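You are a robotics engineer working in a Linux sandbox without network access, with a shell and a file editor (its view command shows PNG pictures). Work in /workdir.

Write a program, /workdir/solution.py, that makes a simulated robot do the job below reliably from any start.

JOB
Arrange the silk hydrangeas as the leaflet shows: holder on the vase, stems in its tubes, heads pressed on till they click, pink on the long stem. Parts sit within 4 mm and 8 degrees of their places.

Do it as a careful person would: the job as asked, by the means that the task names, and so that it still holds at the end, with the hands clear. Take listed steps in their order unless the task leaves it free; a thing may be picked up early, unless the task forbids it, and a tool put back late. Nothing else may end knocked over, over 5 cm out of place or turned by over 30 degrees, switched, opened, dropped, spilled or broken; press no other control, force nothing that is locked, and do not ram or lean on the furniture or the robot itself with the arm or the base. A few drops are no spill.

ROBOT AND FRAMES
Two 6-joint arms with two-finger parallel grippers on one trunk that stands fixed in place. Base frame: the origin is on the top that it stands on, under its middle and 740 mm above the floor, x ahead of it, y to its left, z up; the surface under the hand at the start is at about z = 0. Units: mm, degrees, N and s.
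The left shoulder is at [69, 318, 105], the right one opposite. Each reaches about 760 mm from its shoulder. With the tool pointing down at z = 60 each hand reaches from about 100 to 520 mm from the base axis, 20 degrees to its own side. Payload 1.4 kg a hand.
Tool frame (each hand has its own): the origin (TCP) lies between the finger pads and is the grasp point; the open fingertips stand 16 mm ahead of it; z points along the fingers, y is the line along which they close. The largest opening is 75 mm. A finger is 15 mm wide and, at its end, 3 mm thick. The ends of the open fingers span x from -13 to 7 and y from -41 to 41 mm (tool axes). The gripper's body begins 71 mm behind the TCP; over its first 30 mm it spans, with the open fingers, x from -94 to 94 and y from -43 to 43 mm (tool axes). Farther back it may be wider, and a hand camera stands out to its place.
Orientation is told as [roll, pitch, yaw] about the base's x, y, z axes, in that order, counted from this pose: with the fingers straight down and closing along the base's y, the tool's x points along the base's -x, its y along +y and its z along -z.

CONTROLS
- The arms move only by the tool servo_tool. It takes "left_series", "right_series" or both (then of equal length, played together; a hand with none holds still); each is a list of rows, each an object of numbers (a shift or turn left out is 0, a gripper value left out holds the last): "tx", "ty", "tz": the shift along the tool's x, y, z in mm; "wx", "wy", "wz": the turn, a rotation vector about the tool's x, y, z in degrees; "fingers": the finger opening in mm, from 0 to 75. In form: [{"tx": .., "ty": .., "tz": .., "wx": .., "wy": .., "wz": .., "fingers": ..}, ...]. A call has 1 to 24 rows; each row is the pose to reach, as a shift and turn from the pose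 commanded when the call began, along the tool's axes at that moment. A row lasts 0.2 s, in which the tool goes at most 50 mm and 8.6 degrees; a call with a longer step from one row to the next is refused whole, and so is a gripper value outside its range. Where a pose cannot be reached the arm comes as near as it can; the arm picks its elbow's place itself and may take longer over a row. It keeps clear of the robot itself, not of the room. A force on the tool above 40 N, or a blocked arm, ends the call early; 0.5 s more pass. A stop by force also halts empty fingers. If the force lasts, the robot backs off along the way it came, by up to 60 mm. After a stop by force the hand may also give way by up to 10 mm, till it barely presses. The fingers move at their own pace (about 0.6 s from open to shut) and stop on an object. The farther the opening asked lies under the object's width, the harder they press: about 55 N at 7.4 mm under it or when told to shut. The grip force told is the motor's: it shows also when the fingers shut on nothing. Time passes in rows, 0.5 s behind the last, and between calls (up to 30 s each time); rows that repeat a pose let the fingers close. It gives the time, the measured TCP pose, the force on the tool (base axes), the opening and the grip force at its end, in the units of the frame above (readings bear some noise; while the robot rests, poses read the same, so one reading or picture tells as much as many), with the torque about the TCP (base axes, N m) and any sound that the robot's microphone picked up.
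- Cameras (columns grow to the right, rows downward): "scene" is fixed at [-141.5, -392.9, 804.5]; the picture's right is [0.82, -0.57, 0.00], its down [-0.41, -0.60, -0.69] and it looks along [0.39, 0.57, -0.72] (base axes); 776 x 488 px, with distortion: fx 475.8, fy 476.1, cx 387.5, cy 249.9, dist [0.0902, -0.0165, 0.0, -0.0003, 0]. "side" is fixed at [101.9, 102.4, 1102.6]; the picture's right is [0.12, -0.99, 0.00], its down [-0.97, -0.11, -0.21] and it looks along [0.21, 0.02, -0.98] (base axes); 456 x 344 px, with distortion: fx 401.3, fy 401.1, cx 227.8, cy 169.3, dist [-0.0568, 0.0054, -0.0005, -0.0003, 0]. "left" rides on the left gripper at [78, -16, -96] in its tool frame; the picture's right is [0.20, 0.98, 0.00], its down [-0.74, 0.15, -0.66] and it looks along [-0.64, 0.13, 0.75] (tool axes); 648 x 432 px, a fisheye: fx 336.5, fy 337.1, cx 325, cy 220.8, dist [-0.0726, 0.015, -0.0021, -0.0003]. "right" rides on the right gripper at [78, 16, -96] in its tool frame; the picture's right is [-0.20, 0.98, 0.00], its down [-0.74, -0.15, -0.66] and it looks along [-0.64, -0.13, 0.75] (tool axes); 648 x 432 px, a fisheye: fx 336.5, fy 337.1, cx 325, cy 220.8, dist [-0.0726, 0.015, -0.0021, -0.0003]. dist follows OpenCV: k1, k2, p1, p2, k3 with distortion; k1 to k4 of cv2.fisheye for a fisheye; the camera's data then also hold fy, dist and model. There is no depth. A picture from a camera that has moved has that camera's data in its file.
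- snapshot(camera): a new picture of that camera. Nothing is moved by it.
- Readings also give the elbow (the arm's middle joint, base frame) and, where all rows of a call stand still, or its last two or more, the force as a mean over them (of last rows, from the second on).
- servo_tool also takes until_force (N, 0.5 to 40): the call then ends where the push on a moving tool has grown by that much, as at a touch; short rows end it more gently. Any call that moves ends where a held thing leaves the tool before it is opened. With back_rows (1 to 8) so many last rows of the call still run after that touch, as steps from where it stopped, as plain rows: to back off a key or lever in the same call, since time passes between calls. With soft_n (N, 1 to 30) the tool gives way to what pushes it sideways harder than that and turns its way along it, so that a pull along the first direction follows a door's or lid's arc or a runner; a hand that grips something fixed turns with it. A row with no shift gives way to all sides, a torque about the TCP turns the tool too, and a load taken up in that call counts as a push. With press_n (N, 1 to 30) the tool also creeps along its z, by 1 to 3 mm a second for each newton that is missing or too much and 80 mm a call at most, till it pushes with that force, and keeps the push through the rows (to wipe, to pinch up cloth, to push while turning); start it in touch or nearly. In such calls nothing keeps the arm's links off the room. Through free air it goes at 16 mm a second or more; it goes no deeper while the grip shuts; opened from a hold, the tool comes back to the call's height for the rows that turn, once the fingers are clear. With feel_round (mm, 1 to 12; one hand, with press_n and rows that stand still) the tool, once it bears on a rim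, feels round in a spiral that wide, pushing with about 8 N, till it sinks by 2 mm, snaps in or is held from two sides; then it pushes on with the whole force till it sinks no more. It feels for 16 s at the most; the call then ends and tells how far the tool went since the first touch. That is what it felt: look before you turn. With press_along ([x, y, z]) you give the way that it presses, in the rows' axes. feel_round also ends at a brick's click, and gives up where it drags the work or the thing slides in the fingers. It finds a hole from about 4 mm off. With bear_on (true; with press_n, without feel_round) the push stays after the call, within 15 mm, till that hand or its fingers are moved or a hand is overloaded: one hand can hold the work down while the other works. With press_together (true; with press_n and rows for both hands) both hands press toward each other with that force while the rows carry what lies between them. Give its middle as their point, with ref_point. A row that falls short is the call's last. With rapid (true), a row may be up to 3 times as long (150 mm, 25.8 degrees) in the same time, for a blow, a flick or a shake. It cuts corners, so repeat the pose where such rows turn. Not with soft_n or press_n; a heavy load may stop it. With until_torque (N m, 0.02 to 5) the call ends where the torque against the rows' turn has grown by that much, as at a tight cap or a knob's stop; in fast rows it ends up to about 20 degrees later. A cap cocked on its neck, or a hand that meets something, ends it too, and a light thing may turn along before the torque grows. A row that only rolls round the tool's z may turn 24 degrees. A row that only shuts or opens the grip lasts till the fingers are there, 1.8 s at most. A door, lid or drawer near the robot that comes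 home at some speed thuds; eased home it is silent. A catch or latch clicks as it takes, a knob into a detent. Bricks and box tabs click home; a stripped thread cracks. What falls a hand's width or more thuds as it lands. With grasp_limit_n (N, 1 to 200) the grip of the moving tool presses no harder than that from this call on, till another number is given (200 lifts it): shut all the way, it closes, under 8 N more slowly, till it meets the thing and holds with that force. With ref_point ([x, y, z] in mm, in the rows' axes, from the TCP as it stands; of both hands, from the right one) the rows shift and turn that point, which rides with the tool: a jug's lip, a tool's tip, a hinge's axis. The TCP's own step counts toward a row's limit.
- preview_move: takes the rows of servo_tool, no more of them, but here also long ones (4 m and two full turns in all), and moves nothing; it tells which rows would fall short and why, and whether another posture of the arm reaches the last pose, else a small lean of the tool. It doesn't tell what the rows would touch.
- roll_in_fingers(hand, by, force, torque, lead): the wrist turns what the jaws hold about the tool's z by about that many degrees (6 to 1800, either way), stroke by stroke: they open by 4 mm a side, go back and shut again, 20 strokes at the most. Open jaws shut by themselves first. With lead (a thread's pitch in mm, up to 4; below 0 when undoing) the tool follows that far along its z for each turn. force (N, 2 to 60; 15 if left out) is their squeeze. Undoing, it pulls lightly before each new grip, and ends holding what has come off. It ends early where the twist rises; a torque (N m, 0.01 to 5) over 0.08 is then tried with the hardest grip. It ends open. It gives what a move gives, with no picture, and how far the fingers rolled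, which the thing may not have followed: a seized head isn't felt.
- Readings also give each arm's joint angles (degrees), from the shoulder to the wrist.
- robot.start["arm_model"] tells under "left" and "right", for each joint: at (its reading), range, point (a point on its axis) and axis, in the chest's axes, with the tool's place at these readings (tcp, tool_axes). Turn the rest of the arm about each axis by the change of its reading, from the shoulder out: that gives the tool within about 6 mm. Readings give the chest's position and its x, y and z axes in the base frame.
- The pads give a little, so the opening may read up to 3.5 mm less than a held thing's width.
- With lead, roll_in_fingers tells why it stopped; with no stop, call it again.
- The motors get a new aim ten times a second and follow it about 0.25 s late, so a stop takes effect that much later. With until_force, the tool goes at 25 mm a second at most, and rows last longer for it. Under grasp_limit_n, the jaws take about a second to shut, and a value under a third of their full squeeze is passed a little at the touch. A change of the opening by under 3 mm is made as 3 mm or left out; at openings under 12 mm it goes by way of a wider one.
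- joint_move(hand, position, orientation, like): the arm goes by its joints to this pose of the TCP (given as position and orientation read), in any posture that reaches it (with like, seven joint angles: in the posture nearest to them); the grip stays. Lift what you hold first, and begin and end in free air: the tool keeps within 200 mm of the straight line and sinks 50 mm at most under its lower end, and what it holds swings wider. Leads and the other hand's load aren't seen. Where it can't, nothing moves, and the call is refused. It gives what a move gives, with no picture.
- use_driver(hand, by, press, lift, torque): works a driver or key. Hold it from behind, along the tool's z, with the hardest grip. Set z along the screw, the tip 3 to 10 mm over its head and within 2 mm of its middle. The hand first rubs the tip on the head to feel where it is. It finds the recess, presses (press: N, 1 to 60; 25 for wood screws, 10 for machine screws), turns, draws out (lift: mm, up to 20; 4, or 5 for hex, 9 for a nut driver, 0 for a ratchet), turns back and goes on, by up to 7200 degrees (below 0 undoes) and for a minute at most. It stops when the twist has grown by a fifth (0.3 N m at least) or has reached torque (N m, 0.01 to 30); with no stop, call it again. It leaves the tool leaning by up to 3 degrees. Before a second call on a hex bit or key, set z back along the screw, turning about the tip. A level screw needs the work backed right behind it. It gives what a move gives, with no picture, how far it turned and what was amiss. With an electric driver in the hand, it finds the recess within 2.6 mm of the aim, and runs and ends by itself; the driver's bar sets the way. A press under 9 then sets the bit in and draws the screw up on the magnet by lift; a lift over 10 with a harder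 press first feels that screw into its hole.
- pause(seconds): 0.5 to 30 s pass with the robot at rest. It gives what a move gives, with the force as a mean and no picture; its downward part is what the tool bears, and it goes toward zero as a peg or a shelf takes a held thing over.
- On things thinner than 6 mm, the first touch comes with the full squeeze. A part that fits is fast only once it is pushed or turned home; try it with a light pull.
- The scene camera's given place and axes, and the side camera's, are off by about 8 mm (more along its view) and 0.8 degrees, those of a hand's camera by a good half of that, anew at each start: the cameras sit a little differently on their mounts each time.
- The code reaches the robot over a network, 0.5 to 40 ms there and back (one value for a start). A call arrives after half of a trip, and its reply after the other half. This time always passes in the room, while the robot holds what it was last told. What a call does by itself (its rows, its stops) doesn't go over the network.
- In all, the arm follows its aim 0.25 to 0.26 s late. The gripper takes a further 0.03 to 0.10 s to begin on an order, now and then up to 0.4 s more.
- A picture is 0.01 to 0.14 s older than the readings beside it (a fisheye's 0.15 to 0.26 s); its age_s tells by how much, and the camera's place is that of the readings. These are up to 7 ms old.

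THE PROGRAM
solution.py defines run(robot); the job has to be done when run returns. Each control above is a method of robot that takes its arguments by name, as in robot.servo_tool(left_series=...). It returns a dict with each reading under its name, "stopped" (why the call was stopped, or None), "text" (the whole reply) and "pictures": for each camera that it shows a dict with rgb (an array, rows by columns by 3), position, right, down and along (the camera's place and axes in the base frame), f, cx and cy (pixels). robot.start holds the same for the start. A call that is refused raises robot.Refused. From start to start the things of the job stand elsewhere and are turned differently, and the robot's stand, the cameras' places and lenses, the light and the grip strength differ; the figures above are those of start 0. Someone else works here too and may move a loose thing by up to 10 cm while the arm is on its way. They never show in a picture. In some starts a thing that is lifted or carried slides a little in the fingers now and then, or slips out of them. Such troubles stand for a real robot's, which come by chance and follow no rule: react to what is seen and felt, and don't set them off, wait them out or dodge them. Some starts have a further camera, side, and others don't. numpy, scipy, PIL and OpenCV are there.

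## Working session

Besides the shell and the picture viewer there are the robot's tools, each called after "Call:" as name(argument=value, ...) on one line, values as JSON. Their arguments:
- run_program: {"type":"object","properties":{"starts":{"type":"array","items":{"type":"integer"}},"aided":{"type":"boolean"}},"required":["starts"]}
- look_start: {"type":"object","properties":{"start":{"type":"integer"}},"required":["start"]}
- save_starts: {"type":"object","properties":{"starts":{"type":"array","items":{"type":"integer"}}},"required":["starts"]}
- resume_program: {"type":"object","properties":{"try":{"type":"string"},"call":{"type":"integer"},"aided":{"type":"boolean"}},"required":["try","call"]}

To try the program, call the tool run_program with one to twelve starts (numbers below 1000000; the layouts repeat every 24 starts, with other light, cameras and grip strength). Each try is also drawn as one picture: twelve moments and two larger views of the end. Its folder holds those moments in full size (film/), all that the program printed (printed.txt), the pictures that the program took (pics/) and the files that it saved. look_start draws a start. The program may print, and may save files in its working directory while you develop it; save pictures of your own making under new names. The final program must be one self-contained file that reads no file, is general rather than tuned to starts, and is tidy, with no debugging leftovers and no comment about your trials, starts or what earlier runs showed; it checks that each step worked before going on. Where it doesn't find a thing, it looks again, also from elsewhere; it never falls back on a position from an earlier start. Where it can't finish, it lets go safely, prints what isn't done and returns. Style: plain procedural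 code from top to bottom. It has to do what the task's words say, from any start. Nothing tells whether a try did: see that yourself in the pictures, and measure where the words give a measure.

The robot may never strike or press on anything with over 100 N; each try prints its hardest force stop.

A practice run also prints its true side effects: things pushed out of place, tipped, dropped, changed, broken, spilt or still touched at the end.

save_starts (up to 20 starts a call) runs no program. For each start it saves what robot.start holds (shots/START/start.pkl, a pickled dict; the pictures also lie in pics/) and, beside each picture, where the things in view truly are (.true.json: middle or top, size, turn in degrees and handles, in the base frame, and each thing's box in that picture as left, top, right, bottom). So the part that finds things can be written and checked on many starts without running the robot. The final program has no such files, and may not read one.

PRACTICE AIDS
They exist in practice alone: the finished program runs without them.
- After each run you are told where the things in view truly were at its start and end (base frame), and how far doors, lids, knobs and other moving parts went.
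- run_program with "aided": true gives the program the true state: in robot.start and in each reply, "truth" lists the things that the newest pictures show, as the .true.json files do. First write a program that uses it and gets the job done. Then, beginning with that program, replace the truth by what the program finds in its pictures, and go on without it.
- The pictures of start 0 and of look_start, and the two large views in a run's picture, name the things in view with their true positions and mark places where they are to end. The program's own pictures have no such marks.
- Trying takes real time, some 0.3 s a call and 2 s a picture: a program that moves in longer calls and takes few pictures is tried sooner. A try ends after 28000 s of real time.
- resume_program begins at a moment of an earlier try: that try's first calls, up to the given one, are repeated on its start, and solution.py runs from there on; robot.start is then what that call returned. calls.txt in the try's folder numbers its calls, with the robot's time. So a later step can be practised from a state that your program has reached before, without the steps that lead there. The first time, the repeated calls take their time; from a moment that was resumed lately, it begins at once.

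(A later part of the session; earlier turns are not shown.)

```bash
cd /workdir && cat src/30_cam.py src/40_cal.py src/45_parts.py
```

```text
# ---------------------------------------------------------------- pictures

# Cuts through a finger, from the tip back: z, the far edge's x, thickness.
FINGER = np.array([(16, -5, 3), (2, -17, 5.5), (-12, -26, 8), (-32, -39, 17), (-52, -54, 25), (-69, -94, 25)])


def project(view, points):
    """The pixels of points of the base frame."""
    x, y, z = np.moveaxis((points - view.camera[:3, 3]) @ view.camera[:3, :3], -1, 0)
    off = np.hypot(x, y) + 1e-9
    theta = np.minimum(np.arctan2(off, z), 1.5)
    scale = theta * np.polyval(view.lens, theta ** 2) / off
    return np.stack([x * scale, y * scale], -1) * view.focal + view.centre


def rays(view, pixels):
    """Directions in the camera's axes."""
    flat = (pixels - view.centre) / view.focal
    theta = off = norm(flat, axis=-1, keepdims=True)
    for _ in range(8):
        theta = off / np.polyval(view.lens, theta ** 2)
    return np.concatenate([unit(flat) * np.sin(theta), np.cos(theta)], -1)


def pick(image, pixels):
    """The image's values at the nearest pixels; those of its border outside."""
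    column = np.clip(pixels[..., 0] + 0.5, 0, image.shape[1] - 1).astype(int)
    row = np.clip(pixels[..., 1] + 0.5, 0, image.shape[0] - 1).astype(int)
    return image[row, column]


def camera_pose(arm, calibration, q, pull):
    joints = q + misreading(calibration, q, pull)
    mount = arm.mount @ from_step(calibration[..., 3, :])
    return arm.home @ from_step(calibration[..., 4, :]) @ links(joints)[-1] @ mount


def finger_mask(view, tool, width):
    """Where the hand's own fingers are in its picture."""
    mask = np.zeros(view.rgb.shape[:2], np.uint8)
    pieces = [[(x, y, z) for x in (-94, -44, 6.5) for y in np.linspace(-44, 44, 9) for z in (-67, -80)]]
    for side in (-1, 1):
        cuts = [[(x, side * (width / 2 + y), z) for x in (far, 6.5) for y in (0, thick)]
                for z, far, thick in FINGER]
        pieces += [a + b for a, b in zip(cuts, cuts[1:])]
    for corners in pieces:
        pixels = project(view, carry(tool, np.array(corners)))
        cv2.fillConvexPoly(mask, cv2.convexHull(pixels.round().astype(np.int32)), 1)
    return mask


def snapshot(arm):
    picture = world.robot.snapshot(camera=arm.name)["pictures"][arm.name]
    view = Record(arm=arm, rgb=np.ascontiguousarray(picture["rgb"]), lens=np.r_[picture["dist"][3::-1], 1],
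                  focal=np.array([picture["f"], picture["fy"]]), centre=np.array([picture["cx"], picture["cy"]]),
                  states={a.name: Record(q=a.q, pull=a.pull, width=a.width) for a in world.arms})
    develop(view)
    return view


def develop(view):
    """Works out where the camera and both tools stood, and which pixels show the room."""
    own = view.states[view.arm.name]
    view.camera = camera_pose(view.arm, view.arm.calibration, own.q, own.pull)
    for arm in world.arms:
        state = view.states[arm.name]
        state.joints = state.q + misreading(arm.calibration, state.q, state.pull)
        state.tool = tool_at(arm, state.joints)
    rows, columns = np.indices(view.rgb.shape[:2])
    blind = finger_mask(view, own.tool, own.width)
    blind[np.hypot(columns - view.centre[0], rows - view.centre[1]) > 0.98 * view.focal[0]] = 1
    blind[[0, -1]] = blind[:, [0, -1]] = 1
    view.clear = cv2.dilate(blind, np.ones((7, 7))) == 0


# ---------------------------------------------------------------- calibration

def keypoints(view):
    sift = cv2.SIFT_create(nfeatures=1500, contrastThreshold=0.012)
    mask = cv2.erode(view.clear.astype(np.uint8), np.ones((15, 15)))
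    keys, words = sift.detectAndCompute(cv2.cvtColor(view.rgb, cv2.COLOR_RGB2GRAY), mask)
    if len(keys) < 2:
        return np.tile(UP, (2, 1)), np.zeros((2, 128), np.float32)
    pixels = np.array([key.pt for key in keys]) - 0.25
    return rays(view, pixels), np.sqrt(words / words.sum(1, keepdims=True))


def matches(view_a, view_b, keys_a, keys_b):
    """Index pairs of keypoints that look alike and fit one relative pose of the two cameras."""
    alike = keys_a[1] @ keys_b[1].T
    i, j = np.arange(len(alike)), alike.argmax(1)
    best, good = alike[i, j], alike.argmax(0)[j] == i
    alike[i, j] = 0
    a, b = keys_a[0], keys_b[0][j]
    across = np.cross(a @ view_a.camera[:3, :3].T, b @ view_b.camera[:3, :3].T)
    good &= (1 - best < 0.64 * (1 - alike.max(1))) & (angle(a, b) > 1)
    good &= abs(across @ unit(view_b.camera[:3, 3] - view_a.camera[:3, 3])) < 0.15
    if good.sum() < 12:
        return []
    a, b = a[good], b[good]
    _, fits = cv2.findEssentialMat(a[:, :2] / a[:, 2:], b[:, :2] / b[:, 2:], np.eye(3),
                                   cv2.USAC_MAGSAC, 0.999, 1.2 / view_a.focal[0])
    if fits is None or fits.sum() < 10:
        return []
    return np.c_[i, j][good][fits.ravel() > 0]


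def landmarks(views):
    """Spots seen in three pictures or more: their rough places, and each sighting's view, spot and ray."""
    keys = [keypoints(view) for view in views]
    first = np.cumsum([0] + [len(k[0]) for k in keys])
    pairs = np.array([pair + first[[a, b]] for a in range(len(views)) for b in range(a)
                      for pair in matches(views[a], views[b], keys[a], keys[b])]).reshape(-1, 2)
    graph = sparse.coo_matrix((np.ones(len(pairs)), pairs.T), shape=(first[-1], first[-1]))
    label = sparse.csgraph.connected_components(graph, directed=False)[1]
    owner, ray = np.repeat(np.arange(len(views)), np.diff(first)), np.vstack([k[0] for k in keys])
    cameras = np.array([view.camera for view in views])
    spots, sightings = [], []
    for group in np.flatnonzero(np.bincount(label) >= 3):
        members = np.flatnonzero(label == group)
        members = members[np.bincount(owner[members])[owner[members]] == 1]
        if len(members) < 3:
            continue
        eyes = cameras[owner[members], :3, 3]
        ways = np.einsum("nij,nj->ni", cameras[owner[members], :3, :3], ray[members])
        across = np.eye(3) - ways[:, :, None] * ways[:, None]
        spot = np.linalg.solve(across.sum(0) + 1e-9 * np.eye(3), np.einsum("nij,nj->i", across, eyes))
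        depth = dot(spot - eyes, ways)
        if depth.min() > 60 and depth.max() < 1500:
            sightings += [(member, len(spots)) for member in members]
            spots.append(spot)
    if len(spots) < 100:
        raise Setback("the pictures show too little to calibrate the arms")
    members, which = np.array(sightings).T
    return np.array(spots), owner[members], which, ray[members]


def calibrate(views):
    """Bundle adjustment of both arms' calibrations and of the landmarks, which it returns."""
    spots, owner, which, ray = landmarks(views)
    sideways = unit(np.cross(ray, [0, 1, 0]))
    sideways = np.stack([sideways, np.cross(ray, sideways)], 1) * views[0].focal[0]
    usual = np.r_[USUAL.ravel(), USUAL.ravel(), np.zeros(6 * len(views))]
    spread = np.r_[SPREAD.ravel(), SPREAD.ravel(), np.full(6 * len(views), 0.07)]
    x = usual.copy()
    slots = np.array([np.r_[30 * (view.arm.side < 0) + np.arange(30), 60 + 6 * k + np.arange(6)]
                      for k, view in enumerate(views)])
    columns = np.repeat(np.c_[slots[owner], len(x) + 3 * which[:, None] + np.arange(3)], 2, 0)
    for tolerance in np.r_[np.geomspace(40, 0.7, 14), [0.7] * 4]:
        tried = x[slots][:, None] + 1e-3 * np.eye(37, 36, -1)
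        cameras = np.array([camera_pose(view.arm, t[:, :30].reshape(-1, 5, 6),
                                        view.states[view.arm.name].q + t[:, 30:], view.states[view.arm.name].pull)
                            for view, t in zip(views, tried)])
        slopes = to_step(inv(cameras[:, :1]) @ cameras[:, 1:]) / 1e-3
        turns = cameras[owner, 0, :3, :3]
        seen = np.einsum("nji,nj->ni", turns, spots[which] - cameras[owner, 0, :3, 3])
        way = unit(seen)
        miss = np.einsum("nij,nj->ni", sideways, way)
        weight = (dot(way, ray) > 0.5) / (1 + dot(miss, miss) / (2 * tolerance) ** 2) / (0.6 * tolerance)
        by_seen = (sideways - miss[:, :, None] * way[:, None]) * (weight / norm(seen, axis=1))[:, None, None]
        by_camera = np.concatenate([-by_seen, np.radians(np.cross(by_seen, seen[:, None]))], 2)
        block = np.concatenate([by_camera @ slopes[owner].swapaxes(1, 2), by_seen @ turns.swapaxes(1, 2)], 2)
        jacobian = sparse.csr_matrix((block.ravel(), columns.ravel(), 39 * np.arange(len(columns) + 1)),
                                     shape=(len(columns), len(x) + spots.size))
        stiffness = np.r_[spread ** -2.0, np.full(spots.size, 1e-5)]
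        gradient = jacobian.T @ (miss * weight[:, None]).ravel()
        gradient[:len(x)] += (x - usual) / spread ** 2
        step = spsolve((jacobian.T @ jacobian + sparse.diags(stiffness)).tocsc(), -gradient,
                       permc_spec="MMD_AT_PLUS_A")
        x += step[:len(x)]
        spots += np.clip(step[len(x):].reshape(-1, 3), -200, 200)
    for arm, calibration in zip(world.arms, x[:60].reshape(2, 5, 6)):
        arm.calibration = calibration
    for view in views:
        develop(view)
    return spots[np.bincount(which, norm(miss, axis=1) < 1.2) >= 3]


# ---------------------------------------------------------------- the parts

# Each kind has balls that fill it and rods whose edges can be seen. Its z runs up through it, from the
# vase's rim, the underside of the holder's disc, a stem's foot or the mouth of a head's socket.
# A stem's x points between its leaves, and a tube's x outward.
TUBES = spin("z", np.array([0, 120, 240])) @ shift(22, 0, 42.5) @ spin("y", 17)
VASE_HEIGHT, PLUG, TUBE_DEPTH, LEAF, PIN, BLOOM = 80.0, 9.5, 30.0, 2.0, 10.5, 44.0
GREEN, GOLD, PURPLE, WHITE, WOOD, OLIVE = range(6)


def ring(count, radius, z, size):
    return np.c_[radius * heading(np.arange(count) * 360 / count) + z * UP, np.full(count, size)]


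def rod(low, high, radius, sides=0, low_rim=0, high_rim=0, pose=np.eye(4), hollow=False, flare=0.0):
    """A cylinder or slender cone along z, and how many points of each side and of each rim are looked for."""
    marks = [(low + (high - low) * (k + 0.5) / sides, 0, side) for k in range(sides) for side in (-1, 1)]
    for z, end, count in ((low, -1, low_rim), (high, 1, high_rim)):
        marks += [(z, end, 2 * np.pi * (k + 0.5) / count) for k in range(count)]
    return Record(pose=pose, low=low, high=high, radius=radius, hollow=hollow, flare=flare, marks=np.array(marks))


def new_kind(name, colour, balls, rods, core, sights, tail=(), **more):
    """A search starts from its core, and a picture of it should show its sights. Its last balls may have other colours.

    It is nowhere thicker than bulk and goes depth far into its place. It is mostly found leaning by lean,
    and can rest on the table at the leans in rests.
    The fingers open to opening for it, shut on thickness and press with squeeze newtons.
    In its place it may be off by its limits: sideways, lengthways, in tilt and in turn.
    """
    colours = np.array([colour] * (len(balls) - len(tail)) + list(tail))
    usual = dict(domes=(), freedom=(1, 1, 1, 2, 2, 3), length=0, bloom=0, lean=0)
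    return Record(name=name, colour=colour, colours=colours, balls=balls, rods=rods, core=np.array(core, float),
                  sights=np.array(sights, float), **(usual | more))


def on_leaves(spots):
    """Points on both leaves of a stem, given along a leaf's rib and across it, away from the other leaf."""
    return np.array([out * heading(rib) + np.sign(rib) * across * heading(rib + 90) + (42.2 + 0.18 * out) * UP
                     for rib in (-35, 30) for out, across in spots])


LEAF_EDGE = on_leaves([(16.5, 11.3), (21, 13.3), (26.5, 13.8), (32.5, 12.6), (36, 10.6), (39.5, 8.4), (43.5, 6.2),
                       (47.5, 3), (50, 0), (47.5, -3), (43.5, -6.2), (39.5, -8.4), (36, -10.6), (32.5, -12.6)])


def stem_kind(name, length):
    leaves = on_leaves([(12, 0), (20, -9), (20, 9), (29, -11), (29, 0), (29, 11), (38, -6), (38, 6), (47, 0)])
    leaves, neck = np.insert(leaves, 3, LEAF, 1), length - PIN
    shaft = np.linspace((0, 0, 3, 3), (0, 0, neck - 2, 3), int(neck / 7))
    balls = np.vstack([shaft, (0, 0, length - 2.1, 2.1), leaves])
    rods = [rod(2, neck - 6, 3, int(length / 5)), rod(neck - 1.5, neck, 4.7, 1, 0, 10),
            rod(neck + 1, length - 2, 2.1, 3)]
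    return new_kind(name, GREEN, balls, rods, (0, 0, 44, 3), [(0, 0, 5), (25, 0, 47), (0, 0, 70), (0, 0, length)],
                    domes=[(3, -3), (length - 2.1, 2.1)], length=length, bulk=24, depth=TUBE_DEPTH,
                    lean=50, rests=[50, 50, np.degrees(np.arctan2(length - 50, -44)), 270],
                    opening=22, thickness=6, squeeze=40, limits=[3.5, 3.5, 7, 4.5])


def socket_at(height):
    return rod(height, height + 13, 6, 7, 14, flare=0.08)


def head_kind(name, colour):
    petals = np.c_[26 * heading(137.5 * np.arange(24), np.degrees(np.arcsin(np.linspace(-0.8, 0.97, 24)))), [3] * 24]
    balls = np.vstack([(0, 0, BLOOM, 27), petals + [0, 0, BLOOM, 0], [(0, 0, z, 5.5) for z in (4, 8, 12)]])
    return new_kind(name, colour, balls, [socket_at(0)], (0, 0, BLOOM, 22), [(0, 0, 4), (0, 0, 75)], [OLIVE] * 3,
                    bloom=BLOOM, bulk=33, depth=PIN, rests=[64, 90, 115], opening=75, thickness=55, squeeze=30)


def flower_kind(stem, head):
    """A head that has clicked on is one with its stem."""
    neck = stem.length - PIN
    balls = np.vstack([head.balls + [0, 0, neck, 0], stem.balls])
    return new_kind(head.name.replace("head", "flower"), head.colour, balls, [stem.rods[0], socket_at(neck)],
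                    head.core + [0, 0, neck, 0], stem.sights, [*head.colours[-3:], *stem.colours],
                    length=stem.length, bloom=neck + BLOOM, bulk=head.bulk, depth=stem.depth, lean=75, rests=[75],
                    opening=head.opening, thickness=head.thickness, squeeze=head.squeeze, limits=[3.5, 3.5, 7, 5.5])


VASE = new_kind(
    "vase", PURPLE, np.vstack([ring(8, 22, -7, 5), ring(10, 30, -24, 12), ring(14, 38, -41, 13), (0, 0, -40, 30)]),
    [rod(-4, 0, 30.8, 0, 0, 40), rod(-1, 0, 24, 0, 0, 40, hollow=True)],
    (0, 0, -36, 30), ring(4, 50, -20, 0)[:, :3], freedom=(1, 1, 0.05, 0, 0, 0), bulk=60)
HOLDER = new_kind(
    "holder", GOLD, np.vstack([ring(9, 23.5, 5, 5.5), ring(6, 13, 0.3, 9.5),
                               *carry_balls(TUBES, np.array([(0, 0, z, 6.9) for z in (-5, -14, -23)]))]),
    [rod(0, 9.6, 29, 1, 36, 36), rod(-PLUG, 0, 22, 2, 30)] + [rod(-36, 0, 6.9, 8, 0, 14, tube) for tube in TUBES],
    (0, 0, 8, 12), [*TUBES[:, :3, 3], (0, 0, 10)], bulk=33, depth=PLUG, rests=[0, 100],
    opening=30, thickness=13.8, squeeze=40, limits=[3, 3, 4, 0])
LONG_STEM, SHORT_STEM = stem_kind("long stem", 135), stem_kind("short stem", 98)
PINK_HEAD, WHITE_HEAD = head_kind("pink head", PURPLE), head_kind("white head", WHITE)


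def is_head(kind):
    return kind is PINK_HEAD or kind is WHITE_HEAD


def is_stem(kind):
    return kind.length > 0


def known_parts():
    return [part for part in world.parts if part.pose is not None]


def core_of(part):
    return carry(pose_of(part), part.kind.core[None, :3])[0]


def pose_of(part, view=None):
    """Where a part is, or was at the time of a picture. A held part's own pose counts from the tool."""
    return carrier_of(part, view) @ part.pose


def carrier_of(part, view):
    if part.arm is None:
        return np.eye(4)
    return tool_of(part.arm) if view is None else view.states[part.arm.name].tool


def upright(part):
    """Whether a part can only be standing straight: the vase, or a head that is as high as on its peg."""
    return part.kind is VASE or (is_head(part.kind) and part.arm is None and 48 < core_of(part)[2] < 72)


def straighten(part):
    if upright(part):
        part.pose = shift(*core_of(part) - part.kind.core[:3])


def balls_of(part, view=None):
    return carry_balls(pose_of(part, view), part.kind.balls)
```

```bash
cd /workdir && cat src/46_find.py
```

```text
# ---------------------------------------------------------------- finding a part by its colour

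MAP = np.stack(np.meshgrid(np.arange(0, 740, 2.0), np.arange(-760, 800, 2.0), [0.0]), -1)[:, :, 0]


def smooth(view):
    return cv2.GaussianBlur(view.rgb.astype(np.float32), (0, 0), 0.7)


def hues(view):
    """Each pixel's tint (green below 0, purple above), warmth and redness, and its brightness, all as logarithms."""
    red, green, blue = np.moveaxis(np.log(smooth(view) + 6), -1, 0)
    red, blue = red - green, blue - green
    tint = 0.84 * red + 0.54 * blue
    tint -= np.median(tint[view.clear & (abs(tint) < 0.12)])
    return tint, 0.54 * red - 0.84 * blue - view.arm.cast, red, green


def colour_depths(view):
    """For each colour, how many pixels deep each pixel lies in a patch of it; below 0 outside."""
    if not hasattr(view, "depths"):
        tint, warmth, red, light = hues(view)
        grain = cv2.GaussianBlur(abs(light - cv2.GaussianBlur(light, (0, 0), 2.5)), (0, 0), 3)
        masks = [(tint < -0.11) & (red < 0.14 - 0.6 * tint), (tint < -0.085) & (red > 0.08), tint > 0.14,
                 (abs(tint) < 0.11) & (warmth < 0.27) & (light > 3.9) & (grain > 0.018),
                 (abs(tint) < 0.12) & (warmth > 0.19), tint < -0.085]
        depths = []
        for mask, largest_hole in zip(masks, (100, 1000, 2000, 1500, 250, 100)):
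            holes = ndimage.label(~mask)[0]
            mask = (mask | (np.bincount(holes.ravel()) < largest_hole)[holes]).astype(np.uint8)
            inside, outside = (cv2.distanceTransform(m, cv2.DIST_L2, 5) for m in (mask, 1 - mask))
            depths.append(np.clip(inside - outside + 0.5 - mask, -200, 200).astype(np.float16))
        view.depths = np.stack(depths, -1)
    return view.depths


def broadened(balls):
    """A leaf is thin, but it hides as much as larger balls would."""
    return np.where(balls[:, 3:] == LEAF, balls + [0, 0, 0, 4.5], balls)


def in_the_way(part, view):
    """Balls for the other arm and the other parts at the time of a picture."""
    state = view.states[other(view.arm).name]
    return broadened(np.vstack([arm_balls(other(view.arm), state.joints, state.width), MAST_BALLS]
                               + [balls_of(p, view) for p in known_parts() if p is not part]))


def evidence(part, views):
    """For each picture: the camera as seen from what carries the part, and the colours' depths.

    They are NaN where something else may hide the part or account for the colour.
    """
    found = []
    for view in views:
        taken, balls = (~view.clear).astype(np.uint8), in_the_way(part, view)
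        ways = balls[:, :3] - view.camera[:3, 3]
        balls, ways = balls[angle(ways, view.camera[:3, 2]) < 70], ways[angle(ways, view.camera[:3, 2]) < 70]
        for pixel, size in zip(project(view, balls[:, :3]), view.focal[0] * balls[:, 3] / norm(ways, axis=1)):
            cv2.circle(taken, pixel.round().astype(int).tolist(), int(size + 1), 1, -1)
        depths = colour_depths(view).copy()
        depths[taken > 0] = np.nan
        found.append(Record(camera=inv(carrier_of(part, view)) @ view.camera, lens=view.lens,
                            focal=view.focal, centre=view.centre, depths=depths, loose=part.arm is None))
    return found


def agreement(kind, balls, colours, pictures, slack):
    """How well sets of balls lie within their colours: near 1 if all do, below 0 if many do not."""
    total, seen, middles = 0, 0, balls[..., :3].mean(-2, keepdims=True)
    for picture in pictures:
        scale = norm(balls[..., :3] - picture.camera[:3, 3], axis=-1) / picture.focal[0]
        depths = pick(picture.depths, project(picture, balls[..., :3]))
        depth = depths[..., np.arange(len(colours)), colours] * scale
        miss = np.maximum(balls[..., 3] - depth, depth - kind.bulk).clip(0) / (slack + scale)
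        covered = (depths[..., kind.colour] > 0) & (depth < 0)
        covered |= picture.loose and behind_leaflet(middles, picture.camera[:3, 3])
        weight = (np.isfinite(depth) & ~covered) / (0.4 + scale) ** 2
        total, seen = total + np.nan_to_num(2 / (1 + miss ** 2) - 1) * weight, seen + weight
    scores = total / (seen + 0.5)
    return np.minimum(scores, 4 * scores).mean(-1)


def best_pose(kind, poses, pictures, reach):
    """Breeds poses for a kind, in steps that shrink from reach. Returns the best and its score."""
    core = shift(*kind.core[:3])
    for size in np.geomspace(reach, 0.3, 16):
        scores = agreement(kind, carry_balls(poses, kind.balls), kind.colours, pictures, 0.7 + size)
        order = np.argsort(-scores)[:16]
        best, score = poses[order[0]], scores[order[0]]
        steps = dice.standard_t(3, (12, len(order), 6)) * (dice.random((12, len(order), 6)) < 0.5)
        steps *= size * np.linspace(0, 1, 12)[:, None, None] * kind.freedom
        poses = (poses[order] @ core @ from_step(steps) @ inv(core)).reshape(-1, 4, 4)
    return best, score


def on_table(points, inset=0):
    inside = pick(world.table, (points[..., :2] - MAP[0, 0, :2]) / 2) > inset
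    return inside & (leaflet_gaps(np.insert(points, 3, inset, -1)) > 8)


def search(part, views, place=None):
    """Looks for a loose part near a place, or else all over the table. Sets its pose and returns the score."""
    kind, points = part.kind, []
    pictures, core = evidence(part, views), shift(*kind.core[:3])
    for picture in pictures:
        pixels = np.argwhere(picture.depths[..., kind.colour] > 0.4 * kind.core[3])[:, ::-1]
        ways = rays(picture, dice.permutation(pixels)[:3000]) @ picture.camera[:3, :3].T
        ways = ways[ways[:, 2] < -0.1]
        drops = dice.uniform(0, 80, len(ways)) - picture.camera[2, 3]
        points.append(picture.camera[:3, 3] + ways * (drops / ways[:, 2])[:, None])
    points = np.insert(np.vstack(points), 3, kind.core[3], 1)
    taken = np.array([(*core_of(p), 15 - kind.core[3]) for p in known_parts() if p is not part]).reshape(-1, 4)
    points = points[on_table(points[:, :3], kind.core[3]) & (gaps(points, taken) > 0)]
    if place is not None:
        points = points[norm(points[:, :2] - place[:2], axis=1) < 170]
    shown = np.array([np.isfinite(pick(p.depths, project(p, points[:, :3]))[:, 0])
                      & ~behind_leaflet(points[:, :3], p.camera[:3, 3]) for p in pictures])
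    trust = np.minimum(shown.sum(0) / min(len(views), 5), 1)
    votes = agreement(kind, points[:, None], kind.colours[:1], pictures, 3.0) * trust
    order, best = np.argsort(-votes)[:np.sum(votes > 0.15)], -9
    for _ in range(7):
        if len(order) == 0 or best > 0.7:
            break
        first, near = order[0], norm(points[order] - points[order[0]], axis=1) < 60
        nearest = sorted((p for p, shows in zip(pictures, shown[:, first]) if shows),
                         key=lambda p: norm(p.camera[:3, 3] - points[first, :3]))[:8]
        centres, order = dice.choice(points[order[near][:100], :3], 900), order[~near]
        anchors = inv(core @ shift(z=(kind.colour == GREEN) * dice.uniform(-40, 70, 900)))  # anywhere along a stem
        resting = lifted(spin("z", dice.uniform(0, 360, 900)) @ spin("y", kind.lean), centres) @ anchors
        if kind is VASE:
            resting[:, 2, 3] = VASE_HEIGHT
        found = [best_pose(kind, resting, nearest, 10)]
        if kind is not VASE and found[0][1] < 0.7:
            anyhow = frame(centres, dice.normal(size=(900, 3)), dice.normal(size=(900, 3))) @ anchors
            pose, score = best_pose(kind, anyhow, nearest, 12)
            turned = best_pose(kind, (pose @ core @ spin("x", 180) @ inv(core))[None], nearest, 5)
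            found += [(pose, score - 0.03), (turned[0], turned[1] - 0.03)]
        for pose, score in found:
            centre = carry_balls(pose, kind.core[None])
            if score * trust[first] > best and gaps(centre, taken) > 0 and on_table(centre[:, :3], kind.core[3]):
                part.pose, best = pose, score * trust[first]
    if best > 0:
        straighten(part)
    return best


def level(vase, views):
    """Raises both arms' feet so that the table, on which the vase stands, lies at z = 0."""
    for arm in world.arms:
        arm.home = lifted(arm.home, (VASE_HEIGHT - vase.pose[2, 3]) * UP)
    for view in views:
        develop(view)
    vase.pose[2, 3] = VASE_HEIGHT


def find_leaflet(spots, views):
    """The leaflet is the sloping plane ahead that holds the most landmarks. Its pale face is 420 mm wide."""
    spots = spots[(spots[:, 0] > 400) & (spots[:, 0] < 760) & (spots[:, 2] > 15) & (spots[:, 2] < 290)]
    trios = dice.choice(spots, (3000, 3))
    normals = unit(np.cross(trios[:, 1] - trios[:, 0], trios[:, 2] - trios[:, 0]))
    normals *= np.sign(normals[:, 2:])
    inliers = abs(normals @ spots.T - dot(normals, trios[:, 0])[:, None]) < 3
    best = np.argmax(inliers.sum(1) * (angle(normals, heading(180, 34)) < 22))
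    spots = spots[inliers[best]]
    normal = np.linalg.eigh(np.cov(spots.T))[1][:, 0]
    normal *= np.sign(normal[2])
    face = frame(spots.mean(0), normal, np.cross(UP, normal))
    face = face @ shift(np.percentile(carry(inv(face), spots)[:, 0], [1, 99]).mean())
    strip, steps = (face @ shift(np.arange(-263, 264)[:, None], np.arange(-100, 60, 8)))[..., :3, 3], 0
    for view in views:
        pixels = project(view, strip)
        blue = np.where(pick(view.clear, pixels), pick(view.rgb[..., 2], pixels), np.nan)
        steps += np.nansum(np.clip(blue[6:] - blue[:-6], -40, 40), 1)
    world.leaflet = Record(pose=face @ shift(np.argmax(steps[:-420] - steps[420:]) - 50), half_width=213, top=272)


def map_table(views):
    """Balances each camera on the room's greys, and notes how far each cell lies inside the edge of the warm wood."""
    votes = 0
    for arm in world.arms:
        own = [view for view in views if view.arm is arm]
        grey, wood = np.percentile(np.hstack([hues(view)[1][view.clear] for view in own]), [10, 90])
        for view in own:
            woody = np.clip((hues(view)[1] - grey) / (wood - grey) - 0.6, -0.3, 0.3) * view.clear
            votes += pick(woody, project(view, MAP)) * unit(view.camera[:3, 3] - MAP)[..., 2] ** 2
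        arm.cast = max(grey - 0.09, 0)
    corners = cv2.convexHull(cv2.findNonZero(np.uint8(ndimage.binary_opening(votes > 0, iterations=20))))
    table = cv2.fillConvexPoly(np.zeros(votes.shape, np.uint8), corners, 1)
    world.table = 2 * ndimage.distance_transform_edt(table * (MAP[..., 0] > 90))


def find_sockets(views):
    """The stems' empty sockets are wood on wood, but the holes in their tops show as dark dots."""
    lines = [np.ones((1, 15)), np.ones((15, 1)), np.eye(11), np.eye(11)[::-1]]
    tops, darkness, seen = np.array([MAP + z * UP for z in (30, 34, 38)]), 0, 0
    for view in views:
        light = np.log(smooth(view)[..., 0] + 6)
        dots = np.min([cv2.morphologyEx(light, cv2.MORPH_BLACKHAT, line.astype(np.uint8)) for line in lines], 0)
        dots *= cv2.blur(np.float32(colour_depths(view)[..., WOOD] > 0), (15, 15)) > 0.6
        pixels, ways = project(view, tops), view.camera[:3, 3] - MAP
        good = pick(view.clear, pixels) & (norm(ways, axis=-1) < 480) & (unit(ways)[..., 2] > 0.45)
        darkness, seen = darkness + good * pick(cv2.dilate(dots.clip(0, 0.6), np.ones((5, 5))), pixels), seen + good
    votes = ndimage.gaussian_filter(darkness / (seen + 1.5), (0, 1, 1)).max(0) * on_table(MAP)
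    for _ in range(3):
        x, y, _ = place = MAP.reshape(-1, 3)[votes.argmax()]
        world.sockets = np.vstack([world.sockets, (x, y, 14, 11), (x, y, 25, 11)])
        votes[norm(MAP - place, axis=-1) < 40] = 0


# ---------------------------------------------------------------- measuring parts by their outlines

def outline(kind, eye):
    """Points on a kind's visible edges, and the edges' directions, all in its own axes."""
    points, along = [], []
    for piece in kind.rods:
        x, y, height = carry(inv(piece.pose), eye[None])[0]
        z, end, turn = piece.marks.T
        grazing = np.arccos(min(piece.radius / np.hypot(x, y), 1))
        shown = (end == 0) | (np.cos(turn) > np.cos(grazing)) | (end * (height - z) > 0)
        if piece.hollow:
            shown = end * (height - z) > 0.15 * np.hypot(x, y)
        outward = heading(np.degrees(np.arctan2(y, x) + np.where(end == 0, turn * grazing, turn)))
        radius = piece.radius + piece.flare * (z[:, None] - piece.low)
        points.append(carry(piece.pose, radius * outward + z[:, None] * UP)[shown])
        along.append(np.where(end[:, None] == 0, UP, np.cross(UP, outward))[shown] @ piece.pose[:3, :3].T)
    for z, radius in kind.domes:
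        facing = frame(z * UP, eye - z * UP, radius * UP)
        points.append(carry(facing, abs(radius) * heading([-45, -15, 15, 45])))
        along.append(heading([45, 75, 105, 135]) @ facing[:3, :3].T)
    return np.vstack(points), np.vstack(along)


def hidden(points, eye, rods, balls):
    """Whether a rod (with its pose) or a ball stands between each point and the eye."""
    ways, length = unit(eye - points), norm(eye - points, axis=1)
    offsets, size = balls[:, None, :3] - points, balls[:, 3:]
    ahead = dot(offsets, ways)
    covered = ((ahead > size) & (ahead < length - size) & (dot(offsets, offsets) - ahead ** 2 < size ** 2)).any(0)
    for piece, pose in rods:
        start, way = carry(inv(pose), points), ways @ pose[:3, :3] + 1e-9
        a, b = dot(way[:, :2], way[:, :2]), dot(start[:, :2], way[:, :2])
        root = np.sqrt(np.maximum(b ** 2 - a * (dot(start[:, :2], start[:, :2]) - (piece.radius - 0.3) ** 2), 0))
        ends = (np.array([[piece.low + 0.3], [piece.high - 0.3]]) - start[:, 2]) / way[:, 2]
        covered |= np.minimum((root - b) / a, ends.max(0)) > np.maximum((-root - b) / a, ends.min(0)).clip(0)
    return covered


def find_edges(part, view, offset, span):
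    """For the part's visible outline: how far off, up to span pixels, the picture's edges lie, and the slopes
    of that distance by the part's pose and by the picture's offset. NaN where there is no edge."""
    pose, eye = pose_of(part, view), view.camera[:3, 3]
    points, along = outline(part.kind, carry(inv(pose), eye[None])[0])
    pixels = project(view, carry(pose, points))
    rods = [(piece, pose_of(p, view) @ piece.pose) for p in known_parts() for piece in p.kind.rods
            if not piece.hollow and (p.kind is not VASE or p is not part)]
    balls = np.vstack([in_the_way(part, view), carry_balls(pose, part.kind.balls)])
    shown = pick(view.clear, pixels) & ~hidden(carry(pose, points), eye, rods, balls - [0, 0, 0, 1])
    points, along, pixels = points[shown], along[shown], pixels[shown]
    if not shown.any():
        return np.zeros(0), np.zeros((0, 8))
    slopes = (project(view, carry(pose, points + 0.01 * np.eye(3)[:, None])) - pixels) / 0.01
    tangent = unit(np.einsum("inj,ni->nj", slopes, along))
    normal = tangent[:, ::-1] * [1, -1]
    steps = np.arange(-span - 1, span + 1.01, 0.25)
    line = (pixels + offset)[:, None] + steps[:, None] * normal[:, None]
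    lines = np.vstack([line + k * tangent[:, None] for k in (-1, 0, 1)]).astype(np.float32)
    profile = cv2.remap(smooth(view), lines, None, cv2.INTER_LINEAR).reshape(3, len(line), -1, 3).mean(0)
    contrast = norm(profile[:, 6:] - profile[:, :-6], axis=2)
    before, middle, after = contrast[:, :-2], contrast[:, 1:-1], contrast[:, 2:]
    where = steps[4:-4] + 0.125 * (after - before) / np.maximum(2 * middle - before - after, 1e-6)
    appeal = np.sqrt(middle) * np.exp(-0.5 * (steps[4:-4] / span) ** 2)
    appeal *= (middle >= np.maximum(before, after)) & (middle > 5)
    misses = np.where(appeal.any(1), where[np.arange(len(where)), appeal.argmax(1)], np.nan)
    gradient = np.einsum("inj,nj->ni", slopes, normal)
    return misses, np.c_[gradient, np.radians(np.cross(points - part.kind.core[:3], gradient)), normal]


def measure(parts, views, spread=2.0):
    """Fits the parts' poses to the edges in the pictures; each may move by about the spread, and each
    picture may be off a little for all of them alike. Notes on each part what share of its outline fits."""
    count = 6 * len(parts)
    spreads = [np.repeat([spread, 1e-3 if upright(part) else 1.5 * spread], 3) for part in parts]
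    stiffness = np.concatenate(spreads + [np.full(2 * len(views), 0.8)]) ** -2.0
    moved = np.zeros(len(stiffness))
    for span in (8, 5, 3.5, 2.5, 2, 1.5):
        misses, rows, owners = [], [], []
        for i, part in enumerate(parts):
            for k, view in enumerate(views):
                slots = np.r_[6 * i:6 * i + 6, count + 2 * k, count + 2 * k + 1]
                miss, slopes = find_edges(part, view, moved[slots[6:]], span)
                misses, owners = misses + [miss], owners + [i] * len(miss)
                rows.append(slopes @ np.eye(len(moved))[slots])
        misses, rows, step = np.nan_to_num(np.concatenate(misses), nan=99), np.vstack(rows), 0 * moved
        for _ in range(6):
            weights = (1 + ((misses - rows @ step) / (0.5 * span)) ** 2) ** -2 / (0.35 * span) ** 2
            normal = (rows.T * weights) @ rows + np.diag(stiffness)
            step = np.linalg.solve(normal, rows.T @ (weights * misses) - stiffness * moved)
        moved += step
        for i, part in enumerate(parts):
            core = shift(*part.kind.core[:3])
            part.pose = part.pose @ core @ from_step(step[6 * i:6 * i + 6]) @ inv(core)
    fitting = abs(misses - rows @ step) < 0.8
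    for i, part in enumerate(parts):
        part.fit = fitting[np.equal(owners, i)].sum() / (owners.count(i) + 5)


def on_colour(part, pictures):
    """For each picture and ball of a part, how many pixels deep it lies in its colour; NaN if it is hidden."""
    balls, colours = carry_balls(part.pose, part.kind.balls), part.kind.colours
    return np.array([pick(p.depths, project(p, balls[:, :3]))[np.arange(len(balls)), colours] for p in pictures])


def coverage(part, pictures):
    """The share of a part's visible balls that lie on their colour."""
    depths = on_colour(part, pictures)
    return (np.sum(depths > -2) + 1) / (np.isfinite(depths).sum() + 2)


def aim_socket(kind, pose, pictures):
    """A head's pose, turned about its bloom for the socket to lie on its colour."""
    poses = frame((pose @ shift(z=BLOOM))[:3, 3], dice.normal(size=(1500, 3)), heading(0)) @ shift(z=-BLOOM)
    return poses[agreement(kind, carry_balls(poses, kind.balls[-3:]), kind.colours[-3:], pictures, 3.0).argmax()]


def leaf_turn(pose, expected, pictures):
    """How far a stem has to be turned for the edges of its leaves to lie on the edges of the green."""
    turns = np.arange(-20, 20.1, 0.5)
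    edges = carry(pose @ spin("z", turns), LEAF_EDGE)
    belief = -2 * np.log(1 + ((turns + turn_of(inv(expected) @ pose)) / 8) ** 2)
    for picture in pictures:
        scale = norm(edges - picture.camera[:3, 3], axis=-1) / picture.focal[0]
        misses = pick(picture.depths[..., GREEN], project(picture, edges)) * scale
        hits = np.ma.masked_invalid(1 / (1 + (misses / (1 + scale)) ** 2) / (0.4 + scale) ** 2)
        belief += (hits - hits.mean(0)).filled(0).sum(1) / 1.5
    return np.average(turns, weights=np.exp(belief - belief.max()))


def guesses_for(part, pictures, reach):
    """Poses to fit a part's outline from: where it is thought to be, and where its colours lie.

    These tell little about where a head's socket points, or which way round a stem lies on the table.
    """
    kind = part.kind
    guesses = [part.pose, best_pose(kind, part.pose[None], pictures, reach)[0]]
    if reach > 4 and is_head(kind):
        guesses.append(aim_socket(kind, guesses[1], pictures))
    if reach > 4 and is_stem(kind) and part.arm is None and core_of(part)[2] < 80:
        flipped = guesses[1] @ shift(z=np.arange(80, 110, 7)) @ spin("x", 180)
        guesses.append(best_pose(kind, flipped, pictures, reach)[0])
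    return guesses


def confirm(part, views, reach=5.0):
    """Whether the pictures show the part about where it is thought to be; if so, it is measured.

    A head's outline is that of its socket, which one picture alone need not show.
    """
    kind, before, pictures, options = part.kind, part.pose, evidence(part, views), []
    for part.pose in guesses_for(part, pictures, reach):
        straighten(part)
        measure([part], views)
        pose = part.pose @ spin("z", leaf_turn(part.pose, before, pictures) if is_stem(kind) else 0)
        if is_head(kind):  # it is round, so it keeps the turn that it was given
            pose = pose @ spin("z", -turn_of(inv(before) @ pose))
            part.fit *= np.any(on_colour(part, pictures)[:, -3:] > 0)
        score = agreement(kind, carry_balls(pose, kind.balls), kind.colours, pictures, 2.0)
        options.append((part.fit + 0.3 * score - 0.03 * len(options), part.fit, pose))
    part.merit, part.fit, part.pose = max(options, key=lambda option: option[0])
    found = coverage(part, pictures) > (0.45 if part.fit > 0.6 else 0.6)
    found &= (part.fit > 0.25 or len(views) == 1) if is_head(kind) else part.fit > 0.42
    part.pose, part.views = part.pose if found else before, views
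    return found


def showing(point, views, count=10):
    """The nearest pictures that have a point in view."""
    views = [view for view in views if pick(view.clear, project(view, point))]
    return sorted(views, key=lambda view: norm(view.camera[:3, 3] - point))[:count]
```

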